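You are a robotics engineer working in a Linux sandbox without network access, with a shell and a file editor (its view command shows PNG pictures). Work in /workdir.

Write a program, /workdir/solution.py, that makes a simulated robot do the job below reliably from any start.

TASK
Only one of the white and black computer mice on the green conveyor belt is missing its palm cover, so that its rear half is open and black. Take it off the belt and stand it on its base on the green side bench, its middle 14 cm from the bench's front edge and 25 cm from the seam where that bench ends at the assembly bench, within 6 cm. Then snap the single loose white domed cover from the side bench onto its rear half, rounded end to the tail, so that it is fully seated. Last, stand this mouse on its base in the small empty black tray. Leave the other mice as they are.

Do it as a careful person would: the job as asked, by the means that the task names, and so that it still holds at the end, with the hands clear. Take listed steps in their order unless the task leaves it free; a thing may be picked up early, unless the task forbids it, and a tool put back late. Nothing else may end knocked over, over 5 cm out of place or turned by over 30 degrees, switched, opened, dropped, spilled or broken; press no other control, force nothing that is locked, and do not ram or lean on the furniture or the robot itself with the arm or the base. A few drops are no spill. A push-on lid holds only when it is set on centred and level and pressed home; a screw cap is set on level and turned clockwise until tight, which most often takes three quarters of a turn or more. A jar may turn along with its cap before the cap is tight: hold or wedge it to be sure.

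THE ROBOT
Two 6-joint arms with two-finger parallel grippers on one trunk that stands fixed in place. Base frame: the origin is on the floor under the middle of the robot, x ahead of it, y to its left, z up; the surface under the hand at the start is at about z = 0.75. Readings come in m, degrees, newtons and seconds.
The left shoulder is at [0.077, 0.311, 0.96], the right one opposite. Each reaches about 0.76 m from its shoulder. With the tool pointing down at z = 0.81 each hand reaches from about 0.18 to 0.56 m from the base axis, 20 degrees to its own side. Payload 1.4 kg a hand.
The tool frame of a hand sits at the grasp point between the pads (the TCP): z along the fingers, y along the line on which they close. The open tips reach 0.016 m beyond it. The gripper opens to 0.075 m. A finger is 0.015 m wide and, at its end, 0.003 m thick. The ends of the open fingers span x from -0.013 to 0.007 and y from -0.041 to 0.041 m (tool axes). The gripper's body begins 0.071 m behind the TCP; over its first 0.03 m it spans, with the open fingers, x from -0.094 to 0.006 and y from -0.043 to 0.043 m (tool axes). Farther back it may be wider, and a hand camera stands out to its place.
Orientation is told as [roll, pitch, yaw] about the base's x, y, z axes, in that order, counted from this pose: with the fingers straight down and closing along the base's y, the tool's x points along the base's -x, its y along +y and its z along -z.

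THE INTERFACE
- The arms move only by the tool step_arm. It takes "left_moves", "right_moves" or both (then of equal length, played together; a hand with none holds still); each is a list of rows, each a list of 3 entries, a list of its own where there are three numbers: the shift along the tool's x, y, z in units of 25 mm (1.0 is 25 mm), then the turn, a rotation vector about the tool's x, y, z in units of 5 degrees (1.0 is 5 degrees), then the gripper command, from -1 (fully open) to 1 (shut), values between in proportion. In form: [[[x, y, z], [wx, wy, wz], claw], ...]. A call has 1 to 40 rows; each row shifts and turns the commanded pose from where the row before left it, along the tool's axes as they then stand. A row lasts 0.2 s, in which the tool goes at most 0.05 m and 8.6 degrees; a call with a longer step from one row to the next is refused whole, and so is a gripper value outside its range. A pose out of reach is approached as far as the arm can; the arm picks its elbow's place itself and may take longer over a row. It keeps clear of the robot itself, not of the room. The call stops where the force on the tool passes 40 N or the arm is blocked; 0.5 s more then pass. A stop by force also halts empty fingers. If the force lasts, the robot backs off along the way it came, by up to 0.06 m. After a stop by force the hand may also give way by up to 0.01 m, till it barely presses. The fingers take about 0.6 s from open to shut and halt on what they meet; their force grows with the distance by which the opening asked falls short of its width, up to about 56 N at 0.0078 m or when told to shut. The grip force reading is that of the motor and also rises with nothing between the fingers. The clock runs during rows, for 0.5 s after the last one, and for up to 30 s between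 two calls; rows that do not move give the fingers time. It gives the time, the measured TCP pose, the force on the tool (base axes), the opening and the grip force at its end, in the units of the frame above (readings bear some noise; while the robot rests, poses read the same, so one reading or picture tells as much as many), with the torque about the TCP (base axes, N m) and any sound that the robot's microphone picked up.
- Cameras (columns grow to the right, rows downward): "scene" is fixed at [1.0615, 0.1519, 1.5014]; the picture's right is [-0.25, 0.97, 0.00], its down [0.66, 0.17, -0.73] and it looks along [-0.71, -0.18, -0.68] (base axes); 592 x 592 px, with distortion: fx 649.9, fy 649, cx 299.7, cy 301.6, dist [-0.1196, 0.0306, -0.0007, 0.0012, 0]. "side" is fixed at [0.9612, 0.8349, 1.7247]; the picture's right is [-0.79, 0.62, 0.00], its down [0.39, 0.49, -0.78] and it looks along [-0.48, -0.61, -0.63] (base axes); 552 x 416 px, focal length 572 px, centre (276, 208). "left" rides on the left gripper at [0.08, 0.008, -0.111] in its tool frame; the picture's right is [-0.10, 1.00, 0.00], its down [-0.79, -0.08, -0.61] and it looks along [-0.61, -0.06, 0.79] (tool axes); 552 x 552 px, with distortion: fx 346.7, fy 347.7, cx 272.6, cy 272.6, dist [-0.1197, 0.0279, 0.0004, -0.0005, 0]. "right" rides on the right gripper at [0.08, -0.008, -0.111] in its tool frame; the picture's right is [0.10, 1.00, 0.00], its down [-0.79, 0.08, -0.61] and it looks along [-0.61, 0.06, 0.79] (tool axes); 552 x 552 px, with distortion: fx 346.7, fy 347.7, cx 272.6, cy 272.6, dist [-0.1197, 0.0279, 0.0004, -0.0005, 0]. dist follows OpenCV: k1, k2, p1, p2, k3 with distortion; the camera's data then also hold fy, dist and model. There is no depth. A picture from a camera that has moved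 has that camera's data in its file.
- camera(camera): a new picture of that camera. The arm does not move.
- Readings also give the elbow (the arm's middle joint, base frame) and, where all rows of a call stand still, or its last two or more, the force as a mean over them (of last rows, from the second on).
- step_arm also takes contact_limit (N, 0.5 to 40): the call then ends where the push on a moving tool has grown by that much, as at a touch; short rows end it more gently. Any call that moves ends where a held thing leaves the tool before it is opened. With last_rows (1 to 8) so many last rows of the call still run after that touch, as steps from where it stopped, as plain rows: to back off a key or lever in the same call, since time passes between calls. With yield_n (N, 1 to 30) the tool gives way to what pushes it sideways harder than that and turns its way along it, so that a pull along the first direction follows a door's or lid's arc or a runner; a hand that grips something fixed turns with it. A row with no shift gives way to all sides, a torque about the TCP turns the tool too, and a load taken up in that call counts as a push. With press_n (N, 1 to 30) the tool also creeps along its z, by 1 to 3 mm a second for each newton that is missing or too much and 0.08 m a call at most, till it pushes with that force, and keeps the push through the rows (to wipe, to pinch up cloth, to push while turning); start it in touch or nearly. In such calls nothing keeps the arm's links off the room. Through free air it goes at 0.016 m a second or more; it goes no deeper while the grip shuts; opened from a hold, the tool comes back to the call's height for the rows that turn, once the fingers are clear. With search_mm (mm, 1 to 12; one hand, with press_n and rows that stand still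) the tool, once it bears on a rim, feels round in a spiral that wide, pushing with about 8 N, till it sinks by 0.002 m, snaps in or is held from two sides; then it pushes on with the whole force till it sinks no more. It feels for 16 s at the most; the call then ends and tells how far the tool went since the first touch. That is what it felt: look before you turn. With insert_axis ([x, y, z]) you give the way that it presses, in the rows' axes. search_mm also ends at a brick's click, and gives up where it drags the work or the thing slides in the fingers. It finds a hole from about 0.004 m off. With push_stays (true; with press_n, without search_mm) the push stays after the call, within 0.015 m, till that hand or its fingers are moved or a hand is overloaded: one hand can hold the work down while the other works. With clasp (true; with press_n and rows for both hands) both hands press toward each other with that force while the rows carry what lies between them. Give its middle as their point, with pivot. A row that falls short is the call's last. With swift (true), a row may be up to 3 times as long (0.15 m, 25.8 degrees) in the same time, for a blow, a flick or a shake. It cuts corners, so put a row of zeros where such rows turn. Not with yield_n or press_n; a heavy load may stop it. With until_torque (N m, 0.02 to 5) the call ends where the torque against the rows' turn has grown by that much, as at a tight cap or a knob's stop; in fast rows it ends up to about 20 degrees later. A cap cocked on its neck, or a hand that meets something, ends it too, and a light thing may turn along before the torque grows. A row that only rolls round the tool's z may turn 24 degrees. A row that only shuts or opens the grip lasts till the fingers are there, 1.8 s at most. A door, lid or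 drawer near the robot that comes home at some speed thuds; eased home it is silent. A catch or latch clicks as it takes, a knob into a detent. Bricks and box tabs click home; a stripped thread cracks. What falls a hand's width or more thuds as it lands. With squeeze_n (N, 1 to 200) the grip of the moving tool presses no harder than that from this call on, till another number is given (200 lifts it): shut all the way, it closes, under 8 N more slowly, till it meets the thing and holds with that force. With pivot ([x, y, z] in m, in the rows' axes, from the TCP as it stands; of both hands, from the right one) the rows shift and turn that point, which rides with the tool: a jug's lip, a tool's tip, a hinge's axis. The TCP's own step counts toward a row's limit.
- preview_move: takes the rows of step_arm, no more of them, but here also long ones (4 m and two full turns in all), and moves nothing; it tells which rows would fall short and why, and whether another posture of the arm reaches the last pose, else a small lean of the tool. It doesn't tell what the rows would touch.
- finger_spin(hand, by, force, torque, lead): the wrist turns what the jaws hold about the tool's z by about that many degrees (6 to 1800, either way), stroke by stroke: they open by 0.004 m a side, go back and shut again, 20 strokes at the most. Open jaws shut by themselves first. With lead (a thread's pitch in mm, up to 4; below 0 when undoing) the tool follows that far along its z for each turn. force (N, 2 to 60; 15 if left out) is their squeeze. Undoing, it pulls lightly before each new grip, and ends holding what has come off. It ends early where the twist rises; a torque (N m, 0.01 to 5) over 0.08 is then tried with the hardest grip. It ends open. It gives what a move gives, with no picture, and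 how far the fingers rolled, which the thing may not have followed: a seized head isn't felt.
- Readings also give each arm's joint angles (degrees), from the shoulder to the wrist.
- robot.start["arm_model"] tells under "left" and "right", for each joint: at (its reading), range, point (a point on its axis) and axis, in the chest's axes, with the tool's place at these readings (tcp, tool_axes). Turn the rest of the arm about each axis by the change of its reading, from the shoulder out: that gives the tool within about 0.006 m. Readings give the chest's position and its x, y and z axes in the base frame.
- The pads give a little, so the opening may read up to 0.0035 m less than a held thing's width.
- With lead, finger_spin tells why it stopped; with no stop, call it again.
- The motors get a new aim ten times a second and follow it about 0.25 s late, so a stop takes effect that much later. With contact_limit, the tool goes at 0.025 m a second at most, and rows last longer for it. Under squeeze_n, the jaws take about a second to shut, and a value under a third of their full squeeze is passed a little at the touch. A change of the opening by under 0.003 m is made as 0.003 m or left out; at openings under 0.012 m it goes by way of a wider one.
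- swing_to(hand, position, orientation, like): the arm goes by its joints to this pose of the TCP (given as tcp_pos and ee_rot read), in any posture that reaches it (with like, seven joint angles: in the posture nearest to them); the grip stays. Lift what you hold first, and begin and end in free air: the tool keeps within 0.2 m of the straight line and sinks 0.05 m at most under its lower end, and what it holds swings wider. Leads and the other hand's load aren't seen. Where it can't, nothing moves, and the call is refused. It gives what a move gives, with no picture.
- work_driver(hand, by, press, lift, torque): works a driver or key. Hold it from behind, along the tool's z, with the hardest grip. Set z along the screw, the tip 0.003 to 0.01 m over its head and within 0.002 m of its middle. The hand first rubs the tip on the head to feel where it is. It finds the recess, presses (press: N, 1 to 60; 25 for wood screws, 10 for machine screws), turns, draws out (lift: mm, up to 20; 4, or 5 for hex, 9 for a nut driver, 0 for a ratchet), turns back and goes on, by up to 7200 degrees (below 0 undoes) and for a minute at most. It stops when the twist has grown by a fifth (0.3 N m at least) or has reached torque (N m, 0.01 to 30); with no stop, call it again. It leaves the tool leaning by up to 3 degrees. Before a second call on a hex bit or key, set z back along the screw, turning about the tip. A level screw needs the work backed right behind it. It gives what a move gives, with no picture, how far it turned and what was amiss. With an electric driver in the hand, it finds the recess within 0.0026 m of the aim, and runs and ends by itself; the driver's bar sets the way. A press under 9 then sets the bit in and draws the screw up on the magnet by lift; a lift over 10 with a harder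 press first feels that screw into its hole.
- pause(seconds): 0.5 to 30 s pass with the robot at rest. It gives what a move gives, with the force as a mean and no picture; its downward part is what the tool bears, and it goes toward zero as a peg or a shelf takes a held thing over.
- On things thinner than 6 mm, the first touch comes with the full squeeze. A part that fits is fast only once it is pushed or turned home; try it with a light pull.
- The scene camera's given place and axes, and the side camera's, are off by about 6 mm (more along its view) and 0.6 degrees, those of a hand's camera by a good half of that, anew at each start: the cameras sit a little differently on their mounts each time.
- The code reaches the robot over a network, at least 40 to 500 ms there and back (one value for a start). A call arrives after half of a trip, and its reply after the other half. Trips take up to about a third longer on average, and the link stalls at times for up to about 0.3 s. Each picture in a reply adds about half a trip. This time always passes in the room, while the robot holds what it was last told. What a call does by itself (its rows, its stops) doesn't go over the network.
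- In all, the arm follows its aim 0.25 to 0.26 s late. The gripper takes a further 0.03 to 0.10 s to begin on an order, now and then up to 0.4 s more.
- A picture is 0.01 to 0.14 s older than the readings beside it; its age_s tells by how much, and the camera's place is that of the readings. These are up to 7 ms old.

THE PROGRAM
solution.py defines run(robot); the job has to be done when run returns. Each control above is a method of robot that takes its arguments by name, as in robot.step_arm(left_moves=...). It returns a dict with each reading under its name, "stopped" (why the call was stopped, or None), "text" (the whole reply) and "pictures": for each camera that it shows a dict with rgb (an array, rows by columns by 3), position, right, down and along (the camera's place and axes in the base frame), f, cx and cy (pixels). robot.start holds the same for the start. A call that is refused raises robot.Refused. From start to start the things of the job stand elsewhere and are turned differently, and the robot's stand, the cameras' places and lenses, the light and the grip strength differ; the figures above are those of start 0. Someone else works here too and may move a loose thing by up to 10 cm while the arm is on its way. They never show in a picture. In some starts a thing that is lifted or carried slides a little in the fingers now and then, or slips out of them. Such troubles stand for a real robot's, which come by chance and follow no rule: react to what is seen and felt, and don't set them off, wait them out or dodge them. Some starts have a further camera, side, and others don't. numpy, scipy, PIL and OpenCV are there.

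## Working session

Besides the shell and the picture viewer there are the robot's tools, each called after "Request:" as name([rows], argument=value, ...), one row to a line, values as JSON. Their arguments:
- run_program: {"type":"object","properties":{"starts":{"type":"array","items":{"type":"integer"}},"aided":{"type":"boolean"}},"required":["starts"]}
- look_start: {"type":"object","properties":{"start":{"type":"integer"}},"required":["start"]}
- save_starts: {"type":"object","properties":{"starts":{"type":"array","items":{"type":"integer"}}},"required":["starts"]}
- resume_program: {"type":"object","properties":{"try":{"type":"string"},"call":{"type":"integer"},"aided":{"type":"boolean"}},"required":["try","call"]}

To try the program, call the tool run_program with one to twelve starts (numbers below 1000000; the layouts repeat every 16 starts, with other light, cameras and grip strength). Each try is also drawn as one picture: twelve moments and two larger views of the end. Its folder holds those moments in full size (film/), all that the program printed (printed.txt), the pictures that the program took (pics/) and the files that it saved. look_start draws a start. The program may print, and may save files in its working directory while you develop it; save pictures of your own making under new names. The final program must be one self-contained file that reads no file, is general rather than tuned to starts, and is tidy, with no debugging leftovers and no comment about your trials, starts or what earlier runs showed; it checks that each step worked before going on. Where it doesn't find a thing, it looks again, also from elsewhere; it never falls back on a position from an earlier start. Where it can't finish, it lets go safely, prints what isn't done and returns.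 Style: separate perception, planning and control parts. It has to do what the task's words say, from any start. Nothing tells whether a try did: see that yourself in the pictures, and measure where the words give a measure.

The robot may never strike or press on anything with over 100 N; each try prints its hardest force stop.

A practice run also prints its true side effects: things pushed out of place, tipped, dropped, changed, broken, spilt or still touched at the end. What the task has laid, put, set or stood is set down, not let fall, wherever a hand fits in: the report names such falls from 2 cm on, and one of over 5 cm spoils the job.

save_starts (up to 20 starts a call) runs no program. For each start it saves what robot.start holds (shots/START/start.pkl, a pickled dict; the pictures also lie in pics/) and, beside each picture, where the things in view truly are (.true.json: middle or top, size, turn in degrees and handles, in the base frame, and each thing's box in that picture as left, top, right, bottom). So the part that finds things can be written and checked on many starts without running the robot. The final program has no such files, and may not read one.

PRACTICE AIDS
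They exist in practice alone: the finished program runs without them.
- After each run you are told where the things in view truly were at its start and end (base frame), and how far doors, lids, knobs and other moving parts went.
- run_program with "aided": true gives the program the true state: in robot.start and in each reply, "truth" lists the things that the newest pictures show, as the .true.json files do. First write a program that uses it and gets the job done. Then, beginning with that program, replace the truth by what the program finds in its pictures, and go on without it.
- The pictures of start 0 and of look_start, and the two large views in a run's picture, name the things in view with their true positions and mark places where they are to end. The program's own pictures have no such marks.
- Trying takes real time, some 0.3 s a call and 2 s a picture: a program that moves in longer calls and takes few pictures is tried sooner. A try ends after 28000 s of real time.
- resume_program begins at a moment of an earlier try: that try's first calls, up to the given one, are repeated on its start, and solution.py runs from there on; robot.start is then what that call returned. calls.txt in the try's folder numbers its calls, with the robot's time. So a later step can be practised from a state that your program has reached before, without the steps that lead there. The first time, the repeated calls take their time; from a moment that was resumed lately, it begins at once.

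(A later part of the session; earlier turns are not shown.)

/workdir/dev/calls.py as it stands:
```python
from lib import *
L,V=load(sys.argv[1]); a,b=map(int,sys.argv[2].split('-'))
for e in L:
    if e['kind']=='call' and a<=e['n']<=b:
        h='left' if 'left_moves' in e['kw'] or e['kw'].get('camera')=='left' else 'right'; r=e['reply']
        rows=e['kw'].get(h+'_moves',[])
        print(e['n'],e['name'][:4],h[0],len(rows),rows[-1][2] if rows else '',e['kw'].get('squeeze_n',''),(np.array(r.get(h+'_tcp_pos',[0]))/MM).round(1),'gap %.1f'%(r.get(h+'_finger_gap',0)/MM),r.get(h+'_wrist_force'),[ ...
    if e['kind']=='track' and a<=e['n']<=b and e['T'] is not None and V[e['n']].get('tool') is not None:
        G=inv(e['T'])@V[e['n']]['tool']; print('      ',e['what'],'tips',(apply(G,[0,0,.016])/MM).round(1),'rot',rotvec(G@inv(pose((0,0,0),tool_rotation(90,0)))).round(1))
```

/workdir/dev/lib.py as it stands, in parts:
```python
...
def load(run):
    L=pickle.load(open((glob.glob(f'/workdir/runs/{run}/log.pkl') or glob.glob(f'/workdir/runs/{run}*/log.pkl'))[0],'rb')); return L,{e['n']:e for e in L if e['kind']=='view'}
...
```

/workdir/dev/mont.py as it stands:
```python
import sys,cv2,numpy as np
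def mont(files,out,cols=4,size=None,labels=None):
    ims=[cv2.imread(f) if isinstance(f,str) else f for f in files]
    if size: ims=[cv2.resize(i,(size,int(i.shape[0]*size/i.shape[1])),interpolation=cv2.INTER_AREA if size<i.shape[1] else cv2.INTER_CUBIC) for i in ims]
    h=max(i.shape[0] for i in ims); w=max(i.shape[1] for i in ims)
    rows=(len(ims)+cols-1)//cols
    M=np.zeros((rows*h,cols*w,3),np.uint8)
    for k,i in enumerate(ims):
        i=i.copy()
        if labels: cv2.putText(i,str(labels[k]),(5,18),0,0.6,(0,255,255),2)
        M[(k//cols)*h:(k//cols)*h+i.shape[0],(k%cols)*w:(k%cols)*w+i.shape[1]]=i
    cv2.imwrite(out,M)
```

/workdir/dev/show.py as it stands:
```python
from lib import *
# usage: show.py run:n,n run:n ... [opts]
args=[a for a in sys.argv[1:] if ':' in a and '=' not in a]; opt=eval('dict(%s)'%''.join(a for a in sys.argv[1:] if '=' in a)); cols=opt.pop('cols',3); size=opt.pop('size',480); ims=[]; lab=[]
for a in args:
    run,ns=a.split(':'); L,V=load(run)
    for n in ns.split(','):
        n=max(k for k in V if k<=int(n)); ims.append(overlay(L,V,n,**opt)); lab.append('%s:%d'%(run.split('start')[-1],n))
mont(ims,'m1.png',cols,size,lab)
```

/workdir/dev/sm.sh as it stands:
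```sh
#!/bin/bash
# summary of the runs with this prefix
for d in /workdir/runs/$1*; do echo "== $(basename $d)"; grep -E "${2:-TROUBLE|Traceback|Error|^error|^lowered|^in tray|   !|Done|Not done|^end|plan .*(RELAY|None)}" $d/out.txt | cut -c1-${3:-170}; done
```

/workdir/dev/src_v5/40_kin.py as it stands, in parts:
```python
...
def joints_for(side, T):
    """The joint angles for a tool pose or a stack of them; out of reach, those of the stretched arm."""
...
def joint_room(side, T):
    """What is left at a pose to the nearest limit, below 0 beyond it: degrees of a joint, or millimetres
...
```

Request:
run_program(starts=[4,0,1,3,5,7,9,14,15,17])

```text
start 4: the program ran to its end; ended at 421 s after 195 calls; force stops 0; side effects: none; picture: runs/028_start4/film.png
truly, at the start (base frame, m): loose-covered mouse middle [0.577, 0.2, 0.772], turned -74.0 degrees; side bench top [0.34, 0.13, 0.75], turned -90.0 degrees; black tray top [0.292, -0.299, 0.754], turned 143.0 degrees; bag of light guides middle [0.355, 0.55, 0.798], turned -90.0 degrees; white palm cover middle [0.34, -0.02, 0.762], turned -90.0 degrees; black parts tray middle [0.292, -0.299, 0.76], turned 143.0 degrees; frosted light guide middle [0.515, -0.165, 0.757], turned -81.0 degrees; left mouse button middle [0.554, 0.689, 0.78], turned to -0.0 degrees (shut 0.0, open 1.0); frosted light guide middle [0.53, -0.188, 0.759], turned 0.0 degrees; right mouse button middle [0.574, 0.368, 0.78], turned to -0.0 degrees (shut 0.0, open 1.0); frosted light guide middle [0.545, -0.189, 0.758], turned -134.0 degrees; frosted light guide middle [0.543, -0.175, 0.752], turned -157.0 degrees; frosted light guide middle [0.548, -0.201, 0.76], turned -110.0 degrees; frosted light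 guide middle [0.555, -0.214, 0.77], turned -180.0 degrees; scroll wheel middle [0.566, 0.35, 0.777], turned to -0.0 degrees (shut 0.0, open 360.0); right mouse button middle [0.562, 0.724, 0.78], turned to -0.0 degrees (shut 0.0, open 1.0)
truly, at the end (base frame, m): loose-covered mouse middle [0.296, -0.299, 0.773], turned -44.0 degrees; side bench top [0.34, 0.13, 0.75], turned -90.0 degrees; black tray top [0.292, -0.299, 0.754], turned 143.0 degrees; bag of light guides middle [0.355, 0.55, 0.798], turned -90.0 degrees; left mouse button middle [0.29, -0.33, 0.781], turned to -0.0 degrees (shut 0.0, open 1.0); yellow thumb button middle [0.309, -0.329, 0.776], slid to -0.0 (shut 0.0, open 0.001); scroll wheel middle [0.272, -0.323, 0.778], turned to -0.0 degrees (shut 0.0, open 360.0); yellow speed button middle [0.289, -0.306, 0.788], slid to -0.0 (shut 0.0, open 0.001); right mouse button middle [0.264, -0.305, 0.781], turned to -0.0 degrees (shut 0.0, open 1.0); frosted light guide middle [0.303, -0.291, 0.782], turned -44.0 degrees; black parts tray middle [0.292, -0.299, 0.76], turned 143.0 degrees; white palm cover middle [0.322, -0.271, 0.778], turned -43.0 degrees; right mouse button middle [0.574, 0.368, 0.78], turned to -0.0 degrees (shut 0.0, open 1.0); scroll wheel middle [0.566, 0.35, 0.777], turned to -0.0 degrees (shut 0.0, open 360.0); left mouse button middle [0.574, 0.332, 0.78], turned to -0.0 degrees (shut 0.0, open 1.0); yellow speed button middle [0.591, 0.35, 0.787], slid to -0.0 (shut 0.0, open 0.001)
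truly, parts that move: left mouse button turns from 0 (shut) to 1 (open) degrees: -0 at the start, -0 to -0 on the way, -0 at the end; right mouse button turns from 0 (shut) to 1 (open) degrees: -0 at the start, -0 to -0 on the way, -0 at the end; scroll wheel turns from 0 (shut) to 360 (open) degrees: -0 at the start, -0 to -0 on the way, -0 at the end; right mouse button turns from 0 (shut) to 1 (open) degrees: -0 at the start, -0 to -0 on the way, -0 at the end; right mouse button turns from 0 (shut) to 1 (open) degrees: -0 at the start, -0 to -0 on the way, -0 at the end; left mouse button turns from 0 (shut) to 1 (open) degrees: -0 at the start, -0 to -0 on the way, -0 at the end; yellow speed button slides from 0 (shut) to 1 (open) mm: -0 at the start, -0 to -0 on the way, -0 at the end; left mouse button turns from 0 (shut) to 1 (open) degrees: -0 at the start, -0 to -0 on the way, -0 at the end
Looking again, because injected drop
Done.
end 195 t=420

start 0: the program ran to its end; ended at 320 s after 181 calls; force stops 0; side effects: none; picture: runs/028_start0/film.png
truly, at the start (base frame, m): loose-covered mouse middle [0.583, 0.174, 0.772], turned 64.0 degrees; side bench top [0.34, 0.08, 0.75], turned -90.0 degrees; black tray top [0.318, -0.278, 0.754], turned 28.0 degrees; bag of light guides middle [0.355, 0.5, 0.798], turned -90.0 degrees; white palm cover middle [0.34, -0.07, 0.762], turned -90.0 degrees; black parts tray middle [0.318, -0.278, 0.76], turned 28.0 degrees; frosted light guide middle [0.515, -0.215, 0.757], turned -81.0 degrees; left mouse button middle [0.554, 0.639, 0.78], turned to -0.0 degrees (shut 0.0, open 1.0); frosted light guide middle [0.53, -0.238, 0.759], turned 0.0 degrees; left mouse button middle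 [0.558, -0.024, 0.78], turned to -0.0 degrees (shut 0.0, open 1.0); frosted light guide middle [0.543, -0.225, 0.752], turned -157.0 degrees; frosted light guide middle [0.545, -0.239, 0.758], turned -134.0 degrees; yellow thumb button middle [0.568, -0.04, 0.775], slid to -0.0 (shut 0.0, open 0.001); scroll wheel middle [0.555, -0.004, 0.777], turned to -0.0 degrees (shut 0.0, open 360.0); right mouse button middle [0.562, 0.674, 0.78], turned to -0.0 degrees (shut 0.0, open 1.0); frosted light guide middle [0.548, -0.251, 0.76], turned -110.0 degrees
truly, at the end (base frame, m): loose-covered mouse middle [0.318, -0.279, 0.773], turned 20.0 degrees; side bench top [0.34, 0.08, 0.75], turned -90.0 degrees; black tray top [0.318, -0.278, 0.754], turned 28.0 degrees; bag of light guides middle [0.355, 0.5, 0.798], turned -90.0 degrees; right mouse button middle [0.309, -0.31, 0.781], turned to -0.0 degrees (shut 0.0, open 1.0); scroll wheel middle [0.329, -0.311, 0.778], turned to -0.0 degrees (shut 0.0, open 360.0); yellow speed button middle [0.321, -0.288, 0.788], slid to -0.0 (shut 0.0, open 0.001); left mouse button middle [0.344, -0.298, 0.781], turned to -0.0 degrees (shut 0.0, open 1.0); frosted light guide middle [0.314, -0.269, 0.782], turned 20.0 degrees; yellow thumb button middle [0.351, -0.28, 0.776], slid to -0.0 (shut 0.0, open 0.001); black parts tray middle [0.318, -0.278, 0.76], turned 28.0 degrees; white palm cover middle [0.305, -0.243, 0.778], turned 19.0 degrees; right mouse button middle [0.574, 0.318, 0.78], turned to -0.0 degrees (shut 0.0, open 1.0); scroll wheel middle [0.566, 0.3, 0.777], turned to -0.0 degrees (shut 0.0, open 360.0); frosted light guide middle [0.53, -0.238, 0.759], turned 0.0 degrees; frosted light guide middle [0.556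, -0.268, 0.761], turned -111.0 degrees
truly, parts that move: left mouse button turns from 0 (shut) to 1 (open) degrees: -0 at the start, -0 to -0 on the way, -0 at the end; left mouse button turns from 0 (shut) to 1 (open) degrees: -0 at the start, -0 to -0 on the way, -0 at the end; yellow thumb button slides from 0 (shut) to 1 (open) mm: -0 at the start, -0 to -0 on the way, -0 at the end; scroll wheel turns from 0 (shut) to 360 (open) degrees: -0 at the start, -0 to -0 on the way, -0 at the end; right mouse button turns from 0 (shut) to 1 (open) degrees: -0 at the start, -0 to -0 on the way, -0 at the end; left mouse button turns from 0 (shut) to 1 (open) degrees: -0 at the start, -0 to -0 on the way, -0 at the end; yellow speed button slides from 0 (shut) to 1 (open) mm: -0 at the start, -0 to -0 on the way, -0 at the end; right mouse button turns from 0 (shut) to 1 (open) degrees: -0 at the start, -0 to -0 on the way, -0 at the end
Looking again, because injected drop
Done.
end 181 t=319

start 1: the program ran to its end; ended at 316 s after 183 calls; force stops 0; side effects: none; picture: runs/028_start1/film.png
truly, at the start (base frame, m): loose-covered mouse middle [0.527, 0.21, 0.772], turned -153.0 degrees; side bench top [0.29, 0.13, 0.75], turned -90.0 degrees; black tray top [0.233, -0.307, 0.754], turned 3.0 degrees; bag of light guides middle [0.305, 0.55, 0.798], turned -90.0 degrees; frosted light guide middle [0.465, -0.165, 0.757], turned -81.0 degrees; frosted light guide middle [0.48, -0.188, 0.759], turned 0.0 degrees; frosted light guide middle [0.495, -0.189, 0.758], turned -134.0 degrees; frosted light guide middle [0.505, -0.214, 0.77], turned -180.0 degrees; frosted light guide middle [0.498, -0.201, 0.76], turned -110.0 degrees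; frosted light guide middle [0.493, -0.175, 0.752], turned -157.0 degrees; white palm cover middle [0.29, -0.02, 0.762], turned -90.0 degrees; frosted light guide middle [0.506, -0.218, 0.761], turned -111.0 degrees; frosted light guide middle [0.52, -0.202, 0.767], turned 52.0 degrees; frosted light guide middle [0.512, -0.224, 0.754], turned -131.0 degrees; frosted light guide middle [0.52, -0.225, 0.762], turned -8.0 degrees; frosted light guide middle [0.55, -0.192, 0.766], turned -148.0 degrees
truly, at the end (base frame, m): loose-covered mouse middle [0.223, -0.31, 0.773], turned -155.0 degrees; side bench top [0.29, 0.13, 0.75], turned -90.0 degrees; black tray top [0.233, -0.307, 0.754], turned 3.0 degrees; bag of light guides middle [0.305, 0.55, 0.798], turned -90.0 degrees; white palm cover middle [0.239, -0.345, 0.778], turned -155.0 degrees; frosted light guide middle [0.227, -0.319, 0.782], turned -155.0 degrees; yellow speed button middle [0.219, -0.301, 0.788], slid to -0.0 (shut 0.0, open 0.001); yellow thumb button middle [0.19, -0.311, 0.776], slid to -0.0 (shut 0.0, open 0.001); black parts tray middle [0.233, -0.307, 0.76], turned 3.0 degrees; left mouse button middle [0.195, -0.293, 0.781], turned to -0.0 degrees (shut 0.0, open 1.0); right mouse button middle [0.228, -0.278, 0.781], turned to -0.0 degrees (shut 0.0, open 1.0); scroll wheel middle [0.208, -0.278, 0.778], turned to 0.0 degrees (shut 0.0, open 360.0); right mouse button middle [0.524, 0.368, 0.78], turned to -0.0 degrees (shut 0.0, open 1.0); scroll wheel middle [0.516, 0.35, 0.777], turned to -0.0 degrees (shut 0.0, open 360.0); left mouse button middle [0.524, 0.332, 0.78], turned to -0.0 degrees (shut 0.0, open 1.0); yellow speed button middle [0.541, 0.35, 0.787], slid to -0.0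 (shut 0.0, open 0.001)
truly, parts that move: right mouse button turns from 0 (shut) to 1 (open) degrees: -0 at the start, -0 to -0 on the way, -0 at the end; scroll wheel turns from 0 (shut) to 360 (open) degrees: -0 at the start, -0 to -0 on the way, -0 at the end; left mouse button turns from 0 (shut) to 1 (open) degrees: -0 at the start, -0 to -0 on the way, -0 at the end; yellow speed button slides from 0 (shut) to 1 (open) mm: -0 at the start, -0 to -0 on the way, -0 at the end; left mouse button turns from 0 (shut) to 1 (open) degrees: -0 at the start, -0 to -0 on the way, -0 at the end; yellow thumb button slides from 0 (shut) to 1 (open) mm: -0 at the start, -0 to -0 on the way, -0 at the end; scroll wheel turns from 0 (shut) to 360 (open) degrees: -0 at the start, -0 to -0 on the way, -0 at the end; left mouse button turns from 0 (shut) to 1 (open) degrees: -0 at the start, -0 to -0 on the way, -0 at the end
Looking again, because injected drop
Done.
end 183 t=316

start 3: the program ran to its end; ended at 498 s after 221 calls; force stops 0; side effects: none; picture: runs/028_start3/film.png
truly, at the start (base frame, m): loose-covered mouse middle [0.597, 0.141, 0.772], turned -150.0 degrees; side bench top [0.34, 0.08, 0.75], turned -90.0 degrees; black tray top [0.317, -0.334, 0.754], turned -41.0 degrees; bag of light guides middle [0.355, 0.5, 0.798], turned -90.0 degrees; black parts tray middle [0.317, -0.334, 0.76], turned -41.0 degrees; white palm cover middle [0.34, -0.07, 0.762], turned -90.0 degrees; frosted light guide middle [0.515, -0.215, 0.757], turned -81.0 degrees; frosted light guide middle [0.53, -0.238, 0.759], turned 0.0 degrees; frosted light guide middle [0.545, -0.239, 0.758], turned -134.0 degrees; frosted light guide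 middle [0.548, -0.251, 0.76], turned -110.0 degrees; frosted light guide middle [0.543, -0.225, 0.752], turned -157.0 degrees; frosted light guide middle [0.555, -0.264, 0.77], turned -180.0 degrees; frosted light guide middle [0.556, -0.268, 0.761], turned -111.0 degrees; left mouse button middle [0.554, 0.639, 0.78], turned to -0.0 degrees (shut 0.0, open 1.0); yellow thumb button middle [0.564, 0.623, 0.775], slid to -0.0 (shut 0.0, open 0.001); frosted light guide middle [0.57, -0.252, 0.767], turned 52.0 degrees
truly, at the end (base frame, m): loose-covered mouse middle [0.318, -0.333, 0.773], turned -49.0 degrees; side bench top [0.34, 0.08, 0.75], turned -90.0 degrees; black tray top [0.317, -0.334, 0.754], turned -41.0 degrees; bag of light guides middle [0.355, 0.5, 0.798], turned -90.0 degrees; left mouse button middle [0.31, -0.364, 0.781], turned to -0.0 degrees (shut 0.0, open 1.0); scroll wheel middle [0.292, -0.356, 0.778], turned to -0.0 degrees (shut 0.0, open 360.0); yellow speed button middle [0.311, -0.34, 0.788], slid to -0.0 (shut 0.0, open 0.001); yellow thumb button middle [0.329, -0.365, 0.776], slid to -0.0 (shut 0.0, open 0.001); right mouse button middle [0.286, -0.337, 0.781], turned to -0.0 degrees (shut 0.0, open 1.0); frosted light guide middle [0.326, -0.326, 0.782], turned -49.0 degrees; black parts tray middle [0.317, -0.334, 0.76], turned -41.0 degrees; white palm cover middle [0.347, -0.308, 0.778], turned -49.0 degrees; left mouse button middle [0.554, 0.639, 0.78], turned to -0.0 degrees (shut 0.0, open 1.0); yellow thumb button middle [0.564, 0.623, 0.775], slid to -0.0 (shut 0.0, open 0.001); right mouse button middle [0.574, 0.318, 0.78], turned to -0.0 degrees (shut 0.0, open 1.0); scroll wheel middle [0.566, 0.3, 0.777], turned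 to -0.0 degrees (shut 0.0, open 360.0)
truly, parts that move: left mouse button turns from 0 (shut) to 1 (open) degrees: -0 at the start, -0 to -0 on the way, -0 at the end; yellow thumb button slides from 0 (shut) to 1 (open) mm: -0 at the start, -0 to -0 on the way, -0 at the end; right mouse button turns from 0 (shut) to 1 (open) degrees: -0 at the start, -0 to -0 on the way, -0 at the end; scroll wheel turns from 0 (shut) to 360 (open) degrees: -0 at the start, -0 to -0 on the way, -0 at the end; right mouse button turns from 0 (shut) to 1 (open) degrees: -0 at the start, -0 to -0 on the way, -0 at the end; scroll wheel turns from 0 (shut) to 360 (open) degrees: -0 at the start, -0 to -0 on the way, -0 at the end; right mouse button turns from 0 (shut) to 1 (open) degrees: -0 at the start, -0 to -0 on the way, -0 at the end; left mouse button turns from 0 (shut) to 1 (open) degrees: -0 at the start, -0 to -0 on the way, -0 at the end
Looking again, because the left arm was stopped
Looking again, because injected drop
Done.
end 221 t=497

start 5: the program ran to its end; ended at 1907 s after 361 calls; force stops 0; side effects: none; picture: runs/028_start5/film.png
truly, at the start (base frame, m): loose-covered mouse middle [0.636, 0.129, 0.772], turned -155.0 degrees; side bench top [0.34, 0.08, 0.75], turned -90.0 degrees; black tray top [0.35, -0.358, 0.754], turned -168.0 degrees; black parts tray middle [0.35, -0.358, 0.76], turned -168.0 degrees; white palm cover middle [0.34, -0.07, 0.762], turned -90.0 degrees; frosted light guide middle [0.515, -0.215, 0.757], turned -81.0 degrees; frosted light guide middle [0.53, -0.238, 0.759], turned 0.0 degrees; frosted light guide middle [0.545, -0.239, 0.758], turned -134.0 degrees; frosted light guide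 middle [0.548, -0.251, 0.76], turned -110.0 degrees; frosted light guide middle [0.555, -0.264, 0.77], turned -180.0 degrees; frosted light guide middle [0.543, -0.225, 0.752], turned -157.0 degrees; frosted light guide middle [0.556, -0.268, 0.761], turned -111.0 degrees; frosted light guide middle [0.57, -0.252, 0.767], turned 52.0 degrees; frosted light guide middle [0.562, -0.274, 0.754], turned -131.0 degrees; frosted light guide middle [0.57, -0.275, 0.762], turned -8.0 degrees; frosted light guide middle [0.587, -0.265, 0.763], turned 95.0 degrees
truly, at the end (base frame, m): loose-covered mouse middle [0.391, -0.25, 0.782], turned 105.0 degrees; side bench top [0.34, 0.08, 0.75], turned -90.0 degrees; black tray top [0.35, -0.359, 0.754], turned -168.0 degrees; bag of light guides middle [0.355, 0.5, 0.798], turned -90.0 degrees; black parts tray middle [0.35, -0.359, 0.76], turned -168.0 degrees; white palm cover middle [0.353, -0.257, 0.787], turned 105.0 degrees; frosted light guide middle [0.379, -0.248, 0.789], turned 105.0 degrees; right mouse button middle [0.42, -0.254, 0.797], turned to -0.0 degrees (shut 0.0, open 1.0); yellow speed button middle [0.398, -0.239, 0.794], slid to -0.0 (shut 0.0, open 0.001); scroll wheel middle [0.424, -0.239, 0.784], turned to 0.0 degrees (shut 0.0, open 360.0); left mouse button middle [0.412, -0.225, 0.777], turned to -0.0 degrees (shut 0.0, open 1.0); left mouse button middle [0.554, 0.639, 0.78], turned to -0.0 degrees (shut 0.0, open 1.0); yellow thumb button middle [0.564, 0.623, 0.775], slid to -0.0 (shut 0.0, open 0.001); scroll wheel middle [0.55, 0.659, 0.777], turned to -0.0 degrees (shut 0.0, open 360.0); right mouse button middle [0.574, 0.318, 0.78], turned to -0.0 degrees (shut 0.0, open 1.0); scroll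 wheel middle [0.566, 0.3, 0.777], turned to -0.0 degrees (shut 0.0, open 360.0)
truly, parts that move: right mouse button turns from 0 (shut) to 1 (open) degrees: -0 at the start, -0 to -0 on the way, -0 at the end; scroll wheel turns from 0 (shut) to 360 (open) degrees: -0 at the start, -0 to -0 on the way, -0 at the end; left mouse button turns from 0 (shut) to 1 (open) degrees: -0 at the start, -0 to -0 on the way, -0 at the end; left mouse button turns from 0 (shut) to 1 (open) degrees: -0 at the start, -0 to -0 on the way, -0 at the end; yellow speed button slides from 0 (shut) to 1 (open) mm: -0 at the start, -0 to -0 on the way, -0 at the end; scroll wheel turns from 0 (shut) to 360 (open) degrees: -0 at the start, -0 to -0 on the way, -0 at the end; scroll wheel turns from 0 (shut) to 360 (open) degrees: -0 at the start, -0 to -0 on the way, -0 at the end; right mouse button turns from 0 (shut) to 1 (open) degrees: -0 at the start, -0 to -0 on the way, -0 at the end
Looking again, because injected drop
Looking again, because the mouse is not in sight
Looking again, because the mouse is not in sight
Looking again, because the mouse is not in sight
Looking again, because the mouse is not in sight
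Looking again, because the mouse is not in sight
Looking again, because the mouse is not in sight
Looking again, because the mouse is not in sight
Looking again, becau

start 7: the program ran to its end; ended at 340 s after 180 calls; force stops 0; side effects: none; picture: runs/028_start7/film.png
truly, at the start (base frame, m): loose-covered mouse middle [0.625, 0.195, 0.772], turned 99.0 degrees; side bench top [0.34, 0.08, 0.75], turned -90.0 degrees; black tray top [0.289, -0.324, 0.754], turned 54.0 degrees; white palm cover middle [0.34, -0.07, 0.762], turned -90.0 degrees; bag of light guides middle [0.355, 0.5, 0.798], turned -90.0 degrees; black parts tray middle [0.289, -0.324, 0.76], turned 54.0 degrees; frosted light guide middle [0.515, -0.215, 0.757], turned -81.0 degrees; frosted light guide middle [0.53, -0.238, 0.759], turned 0.0 degrees; frosted light guide middle [0.543, -0.225, 0.752], turned -157.0 degrees; left mouse button middle [0.558, -0.024, 0.78], turned to -0.0 degrees (shut 0.0, open 1.0); frosted light guide middle [0.545, -0.239, 0.758], turned -134.0 degrees; yellow thumb button middle [0.568, -0.04, 0.775], slid to -0.0 (shut 0.0, open 0.001); frosted light guide middle [0.548, -0.251, 0.76], turned -110.0 degrees; scroll wheel middle [0.555, -0.004, 0.777], turned to -0.0 degrees (shut 0.0, open 360.0); frosted light guide middle [0.555, -0.264, 0.77], turned -180.0 degrees; yellow speed button middle [0.579, -0.011, 0.787], slid to -0.0 (shut 0.0, open 0.001)
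truly, at the end (base frame, m): loose-covered mouse middle [0.292, -0.327, 0.773], turned 54.0 degrees; side bench top [0.34, 0.08, 0.75], turned -90.0 degrees; black tray top [0.289, -0.324, 0.754], turned 54.0 degrees; bag of light guides middle [0.355, 0.5, 0.798], turned -90.0 degrees; right mouse button middle [0.302, -0.357, 0.781], turned to -0.0 degrees (shut 0.0, open 1.0); yellow speed button middle [0.299, -0.333, 0.788], slid to -0.0 (shut 0.0, open 0.001); scroll wheel middle [0.32, -0.347, 0.778], turned to -0.0 degrees (shut 0.0, open 360.0); frosted light guide middle [0.283, -0.321, 0.782], turned 54.0 degrees; left mouse button middle [0.324, -0.328, 0.781], turned to -0.0 degrees (shut 0.0, open 1.0); white palm cover middle [0.26, -0.305, 0.778], turned 54.0 degrees; yellow thumb button middle [0.32, -0.309, 0.776], slid to -0.0 (shut 0.0, open 0.001); black parts tray middle [0.289, -0.324, 0.76], turned 54.0 degrees; left mouse button middle [0.554, 0.639, 0.78], turned to -0.0 degrees (shut 0.0, open 1.0); scroll wheel middle [0.55, 0.659, 0.777], turned to -0.0 degrees (shut 0.0, open 360.0); right mouse button middle [0.574, 0.318, 0.78], turned to -0.0 degrees (shut 0.0, open 1.0); yellow speed button middle [0.574, 0.653, 0.787], slid to -0.0 (shut 0.0, open 0.001)
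truly, parts that move: left mouse button turns from 0 (shut) to 1 (open) degrees: -0 at the start, -0 to -0 on the way, -0 at the end; yellow thumb button slides from 0 (shut) to 1 (open) mm: -0 at the start, -0 to -0 on the way, -0 at the end; scroll wheel turns from 0 (shut) to 360 (open) degrees: -0 at the start, -0 to -0 on the way, -0 at the end; yellow speed button slides from 0 (shut) to 1 (open) mm: -0 at the start, -0 to -0 on the way, -0 at the end; left mouse button turns from 0 (shut) to 1 (open) degrees: -0 at the start, -0 to -0 on the way, -0 at the end; left mouse button turns from 0 (shut) to 1 (open) degrees: -0 at the start, -0 to -0 on the way, -0 at the end; scroll wheel turns from 0 (shut) to 360 (open) degrees: -0 at the start, -0 to -0 on the way, -0 at the end; right mouse button turns from 0 (shut) to 1 (open) degrees: -0 at the start, -0 to -0 on the way, -0 at the end
Looking again, because injected drop
Done.
end 180 t=339

start 9: the program ran to its end; ended at 470 s after 226 calls; force stops 0; side effects: none; picture: runs/028_start9/film.png
truly, at the start (base frame, m): loose-covered mouse middle [0.63, 0.243, 0.772], turned -82.0 degrees; side bench top [0.34, 0.13, 0.75], turned -90.0 degrees; black tray top [0.361, -0.317, 0.754], turned 162.0 degrees; bag of light guides middle [0.355, 0.551, 0.798], turned -90.0 degrees; white palm cover middle [0.34, -0.02, 0.762], turned -90.0 degrees; frosted light guide middle [0.515, -0.165, 0.757], turned -81.0 degrees; black parts tray middle [0.361, -0.317, 0.76], turned 162.0 degrees; frosted light guide middle [0.53, -0.188, 0.759], turned 0.0 degrees; frosted light guide middle [0.543, -0.175, 0.752], turned -157.0 degrees; frosted light guide middle [0.545, -0.189,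 0.758], turned -134.0 degrees; frosted light guide middle [0.548, -0.201, 0.76], turned -110.0 degrees; left mouse button middle [0.558, 0.026, 0.78], turned to -0.0 degrees (shut 0.0, open 1.0); frosted light guide middle [0.555, -0.214, 0.77], turned -179.0 degrees; yellow thumb button middle [0.568, 0.01, 0.775], slid to -0.0 (shut 0.0, open 0.001); frosted light guide middle [0.556, -0.218, 0.761], turned -111.0 degrees; scroll wheel middle [0.555, 0.046, 0.777], turned to -0.0 degrees (shut 0.0, open 360.0)
truly, at the end (base frame, m): loose-covered mouse middle [0.359, -0.314, 0.773], turned -25.0 degrees; side bench top [0.34, 0.13, 0.75], turned -90.0 degrees; black tray top [0.361, -0.317, 0.754], turned 162.0 degrees; bag of light guides middle [0.355, 0.551, 0.798], turned -90.0 degrees; scroll wheel middle [0.344, -0.345, 0.778], turned to 0.0 degrees (shut 0.0, open 360.0); right mouse button middle [0.331, -0.33, 0.781], turned to -0.0 degrees (shut 0.0, open 1.0); left mouse button middle [0.364, -0.346, 0.781], turned to -0.0 degrees (shut 0.0, open 1.0); yellow speed button middle [0.355, -0.323, 0.788], slid to -0.0 (shut 0.0, open 0.001); yellow thumb button middle [0.382, -0.339, 0.776], slid to -0.0 (shut 0.0, open 0.001); frosted light guide middle [0.364, -0.305, 0.782], turned -25.0 degrees; black parts tray middle [0.361, -0.317, 0.76], turned 162.0 degrees; white palm cover middle [0.376, -0.279, 0.778], turned -25.0 degrees; right mouse button middle [0.574, 0.368, 0.78], turned to -0.0 degrees (shut 0.0, open 1.0); scroll wheel middle [0.566, 0.35, 0.777], turned to -0.0 degrees (shut 0.0, open 360.0); left mouse button middle [0.574, 0.332, 0.78], turned to -0.0 degrees (shut 0.0, open 1.0); yellow speed button middle [0.591, 0.35, 0.787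], slid to -0.0 (shut 0.0, open 0.001)
truly, parts that move: left mouse button turns from 0 (shut) to 1 (open) degrees: -0 at the start, -0 to -0 on the way, -0 at the end; yellow thumb button slides from 0 (shut) to 1 (open) mm: -0 at the start, -0 to -0 on the way, -0 at the end; scroll wheel turns from 0 (shut) to 360 (open) degrees: -0 at the start, -0 to -0 on the way, 0 at the end; right mouse button turns from 0 (shut) to 1 (open) degrees: -0 at the start, -0 to -0 on the way, -0 at the end; scroll wheel turns from 0 (shut) to 360 (open) degrees: -0 at the start, -0 to -0 on the way, -0 at the end; left mouse button turns from 0 (shut) to 1 (open) degrees: -0 at the start, -0 to -0 on the way, -0 at the end; yellow speed button slides from 0 (shut) to 1 (open) mm: -0 at the start, -0 to -0 on the way, -0 at the end; left mouse button turns from 0 (shut) to 1 (open) degrees: -0 at the start, -0 to -0 on the way, -0 at the end
Looking again, because the hand does not get to the open mouse
Looking again, because injected drop
Done.
end 226 t=469

start 14: the program ran to its end; ended at 335 s after 186 calls; force stops 0; side effects: none; picture: runs/028_start14/film.png
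truly, at the start (base frame, m): loose-covered mouse middle [0.714, 0.155, 0.772], turned -119.0 degrees; side bench top [0.34, 0.08, 0.75], turned -90.0 degrees; black tray top [0.38, -0.287, 0.754], turned -72.0 degrees; bag of light guides middle [0.355, 0.5, 0.798], turned -90.0 degrees; white palm cover middle [0.34, -0.07, 0.762], turned -90.0 degrees; left mouse button middle [0.554, 0.639, 0.78], turned to -0.0 degrees (shut 0.0, open 1.0); black parts tray middle [0.38, -0.287, 0.76], turned -72.0 degrees; yellow thumb button middle [0.564, 0.623, 0.775], slid to -0.0 (shut 0.0, open 0.001); scroll wheel middle [0.55, 0.659, 0.777], turned to -0.0 degrees (shut 0.0, open 360.0); yellow speed button middle [0.574, 0.653, 0.787], slid to -0.0 (shut 0.0, open 0.001); right mouse button middle [0.562, 0.674, 0.78], turned to -0.0 degrees (shut 0.0, open 1.0); frosted light guide middle [0.594, 0.648, 0.781], turned -104.0 degrees; finished mouse middle [0.584, 0.65, 0.772], turned -104.0 degrees; frosted light guide middle [0.515, -0.215, 0.757], turned -81.0 degrees; right mouse button middle [0.574, 0.318, 0.78], turned to -0.0 degrees (shut 0.0, open 1.0); scroll wheel middle [0.566, 0.3, 0.777], turned to -0.0 degrees (shut 0.0, open 360.0)
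truly, at the end (base frame, m): loose-covered mouse middle [0.383, -0.29, 0.773], turned -80.0 degrees; side bench top [0.34, 0.08, 0.75], turned -90.0 degrees; black tray top [0.38, -0.287, 0.754], turned -72.0 degrees; bag of light guides middle [0.355, 0.5, 0.798], turned -90.0 degrees; left mouse button middle [0.36, -0.312, 0.781], turned to -0.0 degrees (shut 0.0, open 1.0); yellow thumb button middle [0.376, -0.322, 0.776], slid to -0.0 (shut 0.0, open 0.001); scroll wheel middle [0.349, -0.295, 0.778], turned to 0.0 degrees (shut 0.0, open 360.0); yellow speed button middle [0.374, -0.291, 0.788], slid to -0.0 (shut 0.0, open 0.001); right mouse button middle [0.354, -0.276, 0.781], turned to -0.0 degrees (shut 0.0, open 1.0); frosted light guide middle [0.394, -0.288, 0.782], turned -80.0 degrees; black parts tray middle [0.38, -0.287, 0.76], turned -72.0 degrees; white palm cover middle [0.421, -0.283, 0.778], turned -79.0 degrees; left mouse button middle [0.554, 0.639, 0.78], turned to -0.0 degrees (shut 0.0, open 1.0); yellow thumb button middle [0.564, 0.623, 0.775], slid to -0.0 (shut 0.0, open 0.001); scroll wheel middle [0.55, 0.659, 0.777], turned to -0.0 degrees (shut 0.0, open 360.0); yellow speed button middle [0.574, 0.653, 0.787], slid to -0.0 (shut 0.0, open 0.001)
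truly, parts that move: left mouse button turns from 0 (shut) to 1 (open) degrees: -0 at the start, -0 to -0 on the way, -0 at the end; yellow thumb button slides from 0 (shut) to 1 (open) mm: -0 at the start, -0 to -0 on the way, -0 at the end; scroll wheel turns from 0 (shut) to 360 (open) degrees: -0 at the start, -0 to -0 on the way, -0 at the end; yellow speed button slides from 0 (shut) to 1 (open) mm: -0 at the start, -0 to -0 on the way, -0 at the end; right mouse button turns from 0 (shut) to 1 (open) degrees: -0 at the start, -0 to -0 on the way, -0 at the end; right mouse button turns from 0 (shut) to 1 (open) degrees: -0 at the start, -0 to -0 on the way, -0 at the end; scroll wheel turns from 0 (shut) to 360 (open) degrees: -0 at the start, -0 to -0 on the way, -0 at the end; left mouse button turns from 0 (shut) to 1 (open) degrees: -0 at the start, -0 to -0 on the way, -0 at the end
Looking again, because injected drop
Done.
end 186 t=335

start 15: the program ran to its end; ended at 361 s after 188 calls; force stops 0; side effects: none; picture: runs/028_start15/film.png
truly, at the start (base frame, m): loose-covered mouse middle [0.645, 0.188, 0.772], turned -130.0 degrees; side bench top [0.34, 0.13, 0.75], turned -90.0 degrees; black tray top [0.352, -0.268, 0.754], turned 120.0 degrees; bag of light guides middle [0.355, 0.55, 0.798], turned -90.0 degrees; white palm cover middle [0.34, -0.02, 0.762], turned -90.0 degrees; black parts tray middle [0.352, -0.268, 0.76], turned 120.0 degrees; frosted light guide middle [0.515, -0.165, 0.757], turned -81.0 degrees; frosted light guide middle [0.53, -0.188, 0.759], turned 0.0 degrees; frosted light guide middle [0.545, -0.189, 0.758], turned -134.0 degrees; frosted light guide middle [0.543, -0.175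, 0.752], turned -157.0 degrees; frosted light guide middle [0.548, -0.201, 0.76], turned -110.0 degrees; frosted light guide middle [0.555, -0.214, 0.77], turned -180.0 degrees; right mouse button middle [0.574, 0.368, 0.78], turned to -0.0 degrees (shut 0.0, open 1.0); frosted light guide middle [0.556, -0.218, 0.761], turned -111.0 degrees; scroll wheel middle [0.566, 0.35, 0.777], turned to -0.0 degrees (shut 0.0, open 360.0); frosted light guide middle [0.57, -0.202, 0.767], turned 52.0 degrees
truly, at the end (base frame, m): loose-covered mouse middle [0.353, -0.267, 0.773], turned 120.0 degrees; side bench top [0.34, 0.13, 0.75], turned -90.0 degrees; black tray top [0.352, -0.268, 0.754], turned 120.0 degrees; bag of light guides middle [0.355, 0.55, 0.798], turned -90.0 degrees; white palm cover middle [0.32, -0.287, 0.778], turned 120.0 degrees; frosted light guide middle [0.344, -0.273, 0.782], turned 120.0 degrees; yellow speed button middle [0.361, -0.263, 0.788], slid to -0.0 (shut 0.0, open 0.001); right mouse button middle [0.385, -0.27, 0.781], turned to -0.0 degrees (shut 0.0, open 1.0); black parts tray middle [0.352, -0.268, 0.76], turned 120.0 degrees; scroll wheel middle [0.383, -0.25, 0.778], turned to -0.0 degrees (shut 0.0, open 360.0); left mouse button middle [0.367, -0.238, 0.781], turned to -0.0 degrees (shut 0.0, open 1.0); yellow thumb button middle [0.348, -0.235, 0.776], slid to -0.0 (shut 0.0, open 0.001); right mouse button middle [0.574, 0.368, 0.78], turned to -0.0 degrees (shut 0.0, open 1.0); scroll wheel middle [0.566, 0.35, 0.777], turned to -0.0 degrees (shut 0.0, open 360.0); left mouse button middle [0.574, 0.332, 0.78], turned to -0.0 degrees (shut 0.0, open 1.0); yellow speed button middle [0.591, 0.35, 0.787], slid to -0.0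 (shut 0.0, open 0.001)
truly, parts that move: right mouse button turns from 0 (shut) to 1 (open) degrees: -0 at the start, -0 to -0 on the way, -0 at the end; scroll wheel turns from 0 (shut) to 360 (open) degrees: -0 at the start, -0 to -0 on the way, -0 at the end; left mouse button turns from 0 (shut) to 1 (open) degrees: -0 at the start, -0 to -0 on the way, -0 at the end; yellow speed button slides from 0 (shut) to 1 (open) mm: -0 at the start, -0 to -0 on the way, -0 at the end; yellow thumb button slides from 0 (shut) to 1 (open) mm: -0 at the start, -0 to -0 on the way, -0 at the end; scroll wheel turns from 0 (shut) to 360 (open) degrees: -0 at the start, -0 to -0 on the way, -0 at the end; right mouse button turns from 0 (shut) to 1 (open) degrees: -0 at the start, -0 to -0 on the way, -0 at the end; left mouse button turns from 0 (shut) to 1 (open) degrees: -0 at the start, -0 to -0 on the way, -0 at the end
Looking again, because injected drop
Done.
end 188 t=361

start 17: the program ran to its end; ended at 445 s after 233 calls; force stops 0; side effects: none; picture: runs/028_start17/film.png
truly, at the start (base frame, m): loose-covered mouse middle [0.527, 0.21, 0.772], turned -153.0 degrees; side bench top [0.29, 0.13, 0.75], turned -90.0 degrees; black tray top [0.233, -0.307, 0.754], turned 3.0 degrees; bag of light guides middle [0.305, 0.55, 0.798], turned -90.0 degrees; white palm cover middle [0.29, -0.02, 0.762], turned -90.0 degrees; left mouse button middle [0.504, 0.689, 0.78], turned to -0.0 degrees (shut 0.0, open 1.0); scroll wheel middle [0.5, 0.709, 0.777], turned to -0.0 degrees (shut 0.0, open 360.0); yellow speed button middle [0.524, 0.703, 0.787], slid to -0.0 (shut 0.0, open 0.001); right mouse button middle [0.524, 0.368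, 0.78], turned to -0.0 degrees (shut 0.0, open 1.0); right mouse button middle [0.512, 0.724, 0.78], turned to -0.0 degrees (shut 0.0, open 1.0); scroll wheel middle [0.516, 0.35, 0.777], turned to -0.0 degrees (shut 0.0, open 360.0); finished mouse middle [0.534, 0.7, 0.772], turned -104.0 degrees; yellow speed button middle [0.541, 0.35, 0.787], slid to -0.0 (shut 0.0, open 0.001); left mouse button middle [0.524, 0.332, 0.78], turned to -0.0 degrees (shut 0.0, open 1.0); black parts tray middle [0.233, -0.307, 0.76], turned 3.0 degrees; finished mouse middle [0.551, 0.35, 0.772], turned -90.0 degrees
truly, at the end (base frame, m): loose-covered mouse middle [0.23, -0.312, 0.773], turned -154.0 degrees; side bench top [0.29, 0.13, 0.75], turned -90.0 degrees; black tray top [0.233, -0.307, 0.754], turned 3.0 degrees; bag of light guides middle [0.305, 0.55, 0.798], turned -90.0 degrees; white palm cover middle [0.247, -0.346, 0.778], turned -153.0 degrees; frosted light guide middle [0.235, -0.321, 0.782], turned -154.0 degrees; yellow speed button middle [0.226, -0.303, 0.788], slid to -0.0 (shut 0.0, open 0.001); yellow thumb button middle [0.197, -0.314, 0.776], slid to -0.0 (shut 0.0, open 0.001); left mouse button middle [0.202, -0.296, 0.781], turned to -0.0 degrees (shut 0.0, open 1.0); right mouse button middle [0.235, -0.28, 0.781], turned to -0.0 degrees (shut 0.0, open 1.0); black parts tray middle [0.233, -0.307, 0.76], turned 3.0 degrees; scroll wheel middle [0.215, -0.281, 0.778], turned to -0.0 degrees (shut 0.0, open 360.0); right mouse button middle [0.524, 0.368, 0.78], turned to -0.0 degrees (shut 0.0, open 1.0); scroll wheel middle [0.516, 0.35, 0.777], turned to -0.0 degrees (shut 0.0, open 360.0); left mouse button middle [0.524, 0.332, 0.78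], turned to -0.0 degrees (shut 0.0, open 1.0); yellow speed button middle [0.541, 0.35, 0.787], slid to -0.0 (shut 0.0, open 0.001)
truly, parts that move: left mouse button turns from 0 (shut) to 1 (open) degrees: -0 at the start, -0 to -0 on the way, -0 at the end; scroll wheel turns from 0 (shut) to 360 (open) degrees: -0 at the start, -0 to -0 on the way, -0 at the end; yellow speed button slides from 0 (shut) to 1 (open) mm: -0 at the start, -0 to -0 on the way, -0 at the end; right mouse button turns from 0 (shut) to 1 (open) degrees: -0 at the start, -0 to -0 on the way, -0 at the end; right mouse button turns from 0 (shut) to 1 (open) degrees: -0 at the start, -0 to -0 on the way, -0 at the end; scroll wheel turns from 0 (shut) to 360 (open) degrees: -0 at the start, -0 to -0 on the way, -0 at the end; left mouse button turns from 0 (shut) to 1 (open) degrees: -0 at the start, -0 to -0 on the way, -0 at the end; right mouse button turns from 0 (shut) to 1 (open) degrees: -0 at the start, -0 to -0 on the way, -0 at the end
Looking again, because the left arm was stopped
Looking again, because injected drop
Done.
end 233 t=444
```

```bash
cd /workdir/dev; export OMP_NUM_THREADS=1 OPENBLAS_NUM_THREADS=1; ./sm.sh 028 'TROUBLE|   !|^in tray' 130 | grep -v "not in sight\|snap\|injected"; grep -l "left the tool" ../runs/*/out.txt ../runs/*/printed.txt | cut -d/ -f3 | tr '\n' ' '; for r in 3 17; do n=$(grep -m1 "left the tool" ../runs/028_start$r/out.txt | awk '{print $2}'); grep -m2 "plan" ../runs/028_start$r/out.txt | tail -1; python calls.py 028_start$r $((n-6))-$n | cut -c1-150; done; awk '/^# 3 /,/recover/' ../runs/028_start9/out.txt | cut -c1-150
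```

```text
== 028_start0
in tray [-0.9 -1.3  1.  -0.2 -0.5 -7.9] True
== 028_start1
in tray [ -14.2    2.7    7.3    1.5    1.4 -157.5] True
== 028_start14
in tray [ 4.3  1.2  3.2 -1.3 -0.2 -7.6] True
== 028_start15
in tray [   0.2    4.8    0.4   -0.4    1.6 -179.6] True
== 028_start17
   ! 27 step_arm ['stopped in row 11 (left hand): the held thing left the tool; the commanded pose is now the measured one']
   TROUBLE 27 the left arm was stopped ['stand_on_bench', 'fetch', 'move', 'move']
in tray [  -6.3    0.3    7.1   -0.     0.9 -156.5] True
== 028_start3
   ! 30 step_arm ['stopped in row 9 (left hand): the held thing left the tool; the commanded pose is now the measured one']
   TROUBLE 30 the left arm was stopped ['stand_on_bench', 'fetch', 'move', 'move']
in tray [ 0.4  0.6  1.5 -0.5  0.1 -7.8] True
== 028_start4
in tray [ 3.8 -1.4  3.7  0.4 -0.6 -7.4] True
== 028_start5
== 028_start7
in tray [-0.5 -4.6  1.7 -2.9 -0.1  0.1] True
== 028_start9
   TROUBLE 19 the hand does not get to the open mouse ['stand_on_bench', 'fetch', 'pick', 'descend']
in tray [-4.1  0.3  3.9 -1.5 -0.6 -7.7] True
022_start70071 024_start30 027_start12 028_start17 028_start3   plan 6 open mouse (597 139 754 h-59 l0) left y29 h89 t32 -> (340 81 750 h-45 l0) z22  room 25
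24 came l 0   [0.] gap 0.0 None []
       open mouse tips [ 0.  30.6  7.6] rot [32.2 -0.1  0.2]
25 step l 5 1.0  [600.5 123.2 788.5] gap 64.5 [-0.3, -0.1, -2.8] []
26 step l 4 1.0  [602.3 123.1 794.3] gap 64.5 [-1.0, 0.8, -2.9] []
27 step l 3 1.0  [601.8 123.3 793.8] gap 64.5 [0.3, -0.1, -2.6] []
28 step l 3 1.0  [603.8 123.2 796.5] gap 64.5 [0.1, 0.9, -2.7] []
29 came l 0   [0.] gap 0.0 None []
       open mouse tips [ 0.  30.5  7.4] rot [32.1 -0.   0.3]
30 step l 15 1.0  [460.5  83.5 804.7] gap 3.8 [-3.8, 2.6, -0.7] ['stopped in row 9 (left hand): the held thing left the tool; the commanded pose is no
  plan 6 open mouse (522 220 752 h-62 l3) left y20 h89 t8 -> (298 121 750 h-38 l0) z22  room 28
21 step l 6 1.0 45 [536.2 199.7 774.9] gap 65.0 [0.3, -0.2, 0.7] []
22 came l 0   [0.] gap 0.0 None []
       open mouse tips [ 0.6 19.5  6.2] rot [ 7.9  0.  -0.8]
23 step l 5 1.0  [534.8 200.5 791.4] gap 65.0 [-0.5, -0.3, -2.8] []
24 step l 3 1.0  [534.5 200.1 791.9] gap 65.0 [1.2, -0.2, -4.4] []
25 step l 3 1.0  [536.8 199.5 798.1] gap 65.0 [7.0, -1.9, -2.0] []
26 came l 0   [0.] gap 0.0 None []
       open mouse tips [ 0.6 19.5  6.3] rot [ 7.9  0.  -0.8]
27 step l 16 1.0  [394.  139.4 806.5] gap 0.8 [-0.5, 0.5, 0.9] ['stopped in row 11 (left hand): the held thing left the tool; the commanded pose is no
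# 3 t=8 stand_on_bench
  plan 3 open mouse (617 255 750 h6 l0) left y27 h89 t28 -> (321 136 750 h6 l0) z22  room 27
    ? 6 open mouse 0.045 ['(621 244 745 h8 l4)'] 0.2s
    ? 6 mouse 0.22 ['(586 37 745 h-13 l4)', '(588 350 747 h1 l4)'] 3.5s
    ? 6 mouse 0.045 ['(588 350 747 h1 l4)'] 0.2s
  plan 6 open mouse (621 244 745 h8 l4) left y29 h89 t32 -> (321 136 750 h14 l0) z22  room 18
      . 11 open mouse ['0.25/189', '0.91/204'] [ 4.1  5.9  2.3 -0.5  0.1 -0.2]
      . 17 open mouse ['0.90/316', '0.90/316'] [ 0.4  5.1 -5.9 -0.8  0.4  0. ]
      . 19 open mouse ['0.21/296', '0.90/299'] [-4.2  4.6  6.6  0.7 -0.  -2.2]
   TROUBLE 19 the hand does not get to the open mouse ['stand_on_bench', 'fetch', 'pick', 'descend']
Looking again, because the hand does not get to the open mouse
# 19 t=65 recover
```

```bash
cd /workdir/dev; export OMP_NUM_THREADS=1 OPENBLAS_NUM_THREADS=1; python calls.py 028_start9 9-19 | cut -c1-150; awk '/^# 19 /,/lowered/' ../runs/028_start9/out.txt | grep -v '^    ?' | cut -c1-150; python - <<'EOF'
from lib import *
L,V=load('028_start9')
for n in (11,17,19): print(n,joints_for('left',V[n]['tool']).round(1),joint_room('left',V[n]['tool']).round(1))
L,V=load('028_start5'); ns=[n for n in V if n>150 and V[n]['side']!='fixed'][:12]; print([(n,V[n]['side']) for n in ns])
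EOF
python show.py 028_start9:11,17,19 size=400
```

```text
9 step l 3 -1.0  [648.5 248.3 816.4] gap 75.1 [-1.8, 0.6, 1.0] []
10 step l 3 -1.0  [647.3 248.4 813.7] gap 75.1 [-11.5, 2.2, 1.1] []
11 came l 0   [0.] gap 0.0 None []
       open mouse tips [-4.1 23.3 54.8] rot [32.8 -0.2  0.2]
12 step l 4 -1.0  [632.5 247.5 775.5] gap 75.1 [10.6, -1.1, -1.9] []
13 step l 5 -1.0  [649.4 245.1 813.7] gap 75.1 [2.6, -0.2, 0.3] []
14 step l 4 -1.0  [640.4 246.8 792.6] gap 75.1 [-4.3, 0.4, 0.7] []
15 step l 3 -1.0  [647.  245.6 809.1] gap 75.1 [-10.0, 1.4, 0.2] []
16 step l 3 -1.0  [636.  246.3 781.9] gap 75.1 [5.7, -0.4, -2.3] []
17 came l 0   [0.] gap 0.0 None []
       open mouse tips [-4.6  7.4 27.3] rot [27.6  1.1 -0.4]
18 step l 5 -1.0  [620.  248.5 764.7] gap 75.1 [7.8, -0.6, 0.3] []
19 came l 0   [0.] gap 0.0 None []
       open mouse tips [ -4.5 -12.1   1.7] rot [22.9  2.4  1.7]
# 19 t=65 recover
# 20 t=68 survey
# 23 t=74 stand_on_bench
  plan 23 open mouse (610 260 750 h-2 l0) left y27 h89 t28 -> (321 136 750 h0 l0) z22  room 34
  plan 26 open mouse (615 248 745 h0 l4) left y32 h89 t36 -> (321 136 750 h22 l0) z22  room 38
      . 30 open mouse ['0.87/209', '0.87/209'] [ 1.4  5.3  0.9 -0.7  0.1 -0.1]
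      . 33 open mouse ['0.90/171', '0.89/171'] [ 0.3 -0.3  0.7  0.4 -0.  -0. ]
      . 36 open mouse ['0.93/399', '0.93/399'] [-0.3  2.5 -1.5 -0.5 -0.   0.1]
      . 39 open mouse ['0.93/376', '0.94/376'] [ 0.2  0.3  0.5 -0.   0.   0. ]
      . 43 open mouse ['0.92/401', '0.92/401'] [-0.5  1.2  0.1  0.1 -0.1 -0.1]
      . 45 open mouse ['0.93/393', '0.92/393'] [ 0.5 -0.  -0.1 -0.1 -0.1 -0.1]
      . 49 open mouse ['0.94/393', '0.94/393', '0.94/395'] [ 0.1 -0.1 -0.2  0.1  0.   0.1]
      . 51 open mouse ['0.92/393', '0.90/393', '0.93/395'] [-0.2 -0.   0.3  0.  -0.  -0.2]
lowered 65 expected 24 went 29 F [1.2, 1.6, 1.8, 3.5, 7.6]
11 [-6.  68.4 37.7 46.6  7.  13.2] 9.9
17 [-6.4 81.  18.2 59.8  7.2 13.2] -3.8
19 [-6.3 81.4 20.6 61.   7.  13.3] -1.4
[(154, 'left'), (157, 'left'), (161, 'right'), (164, 'right'), (168, 'left'), (174, 'right'), (178, 'left'), (181, 'left'), (185, 'right'), (188, 'right'), (192, 'left'), (198, 'right')]
```

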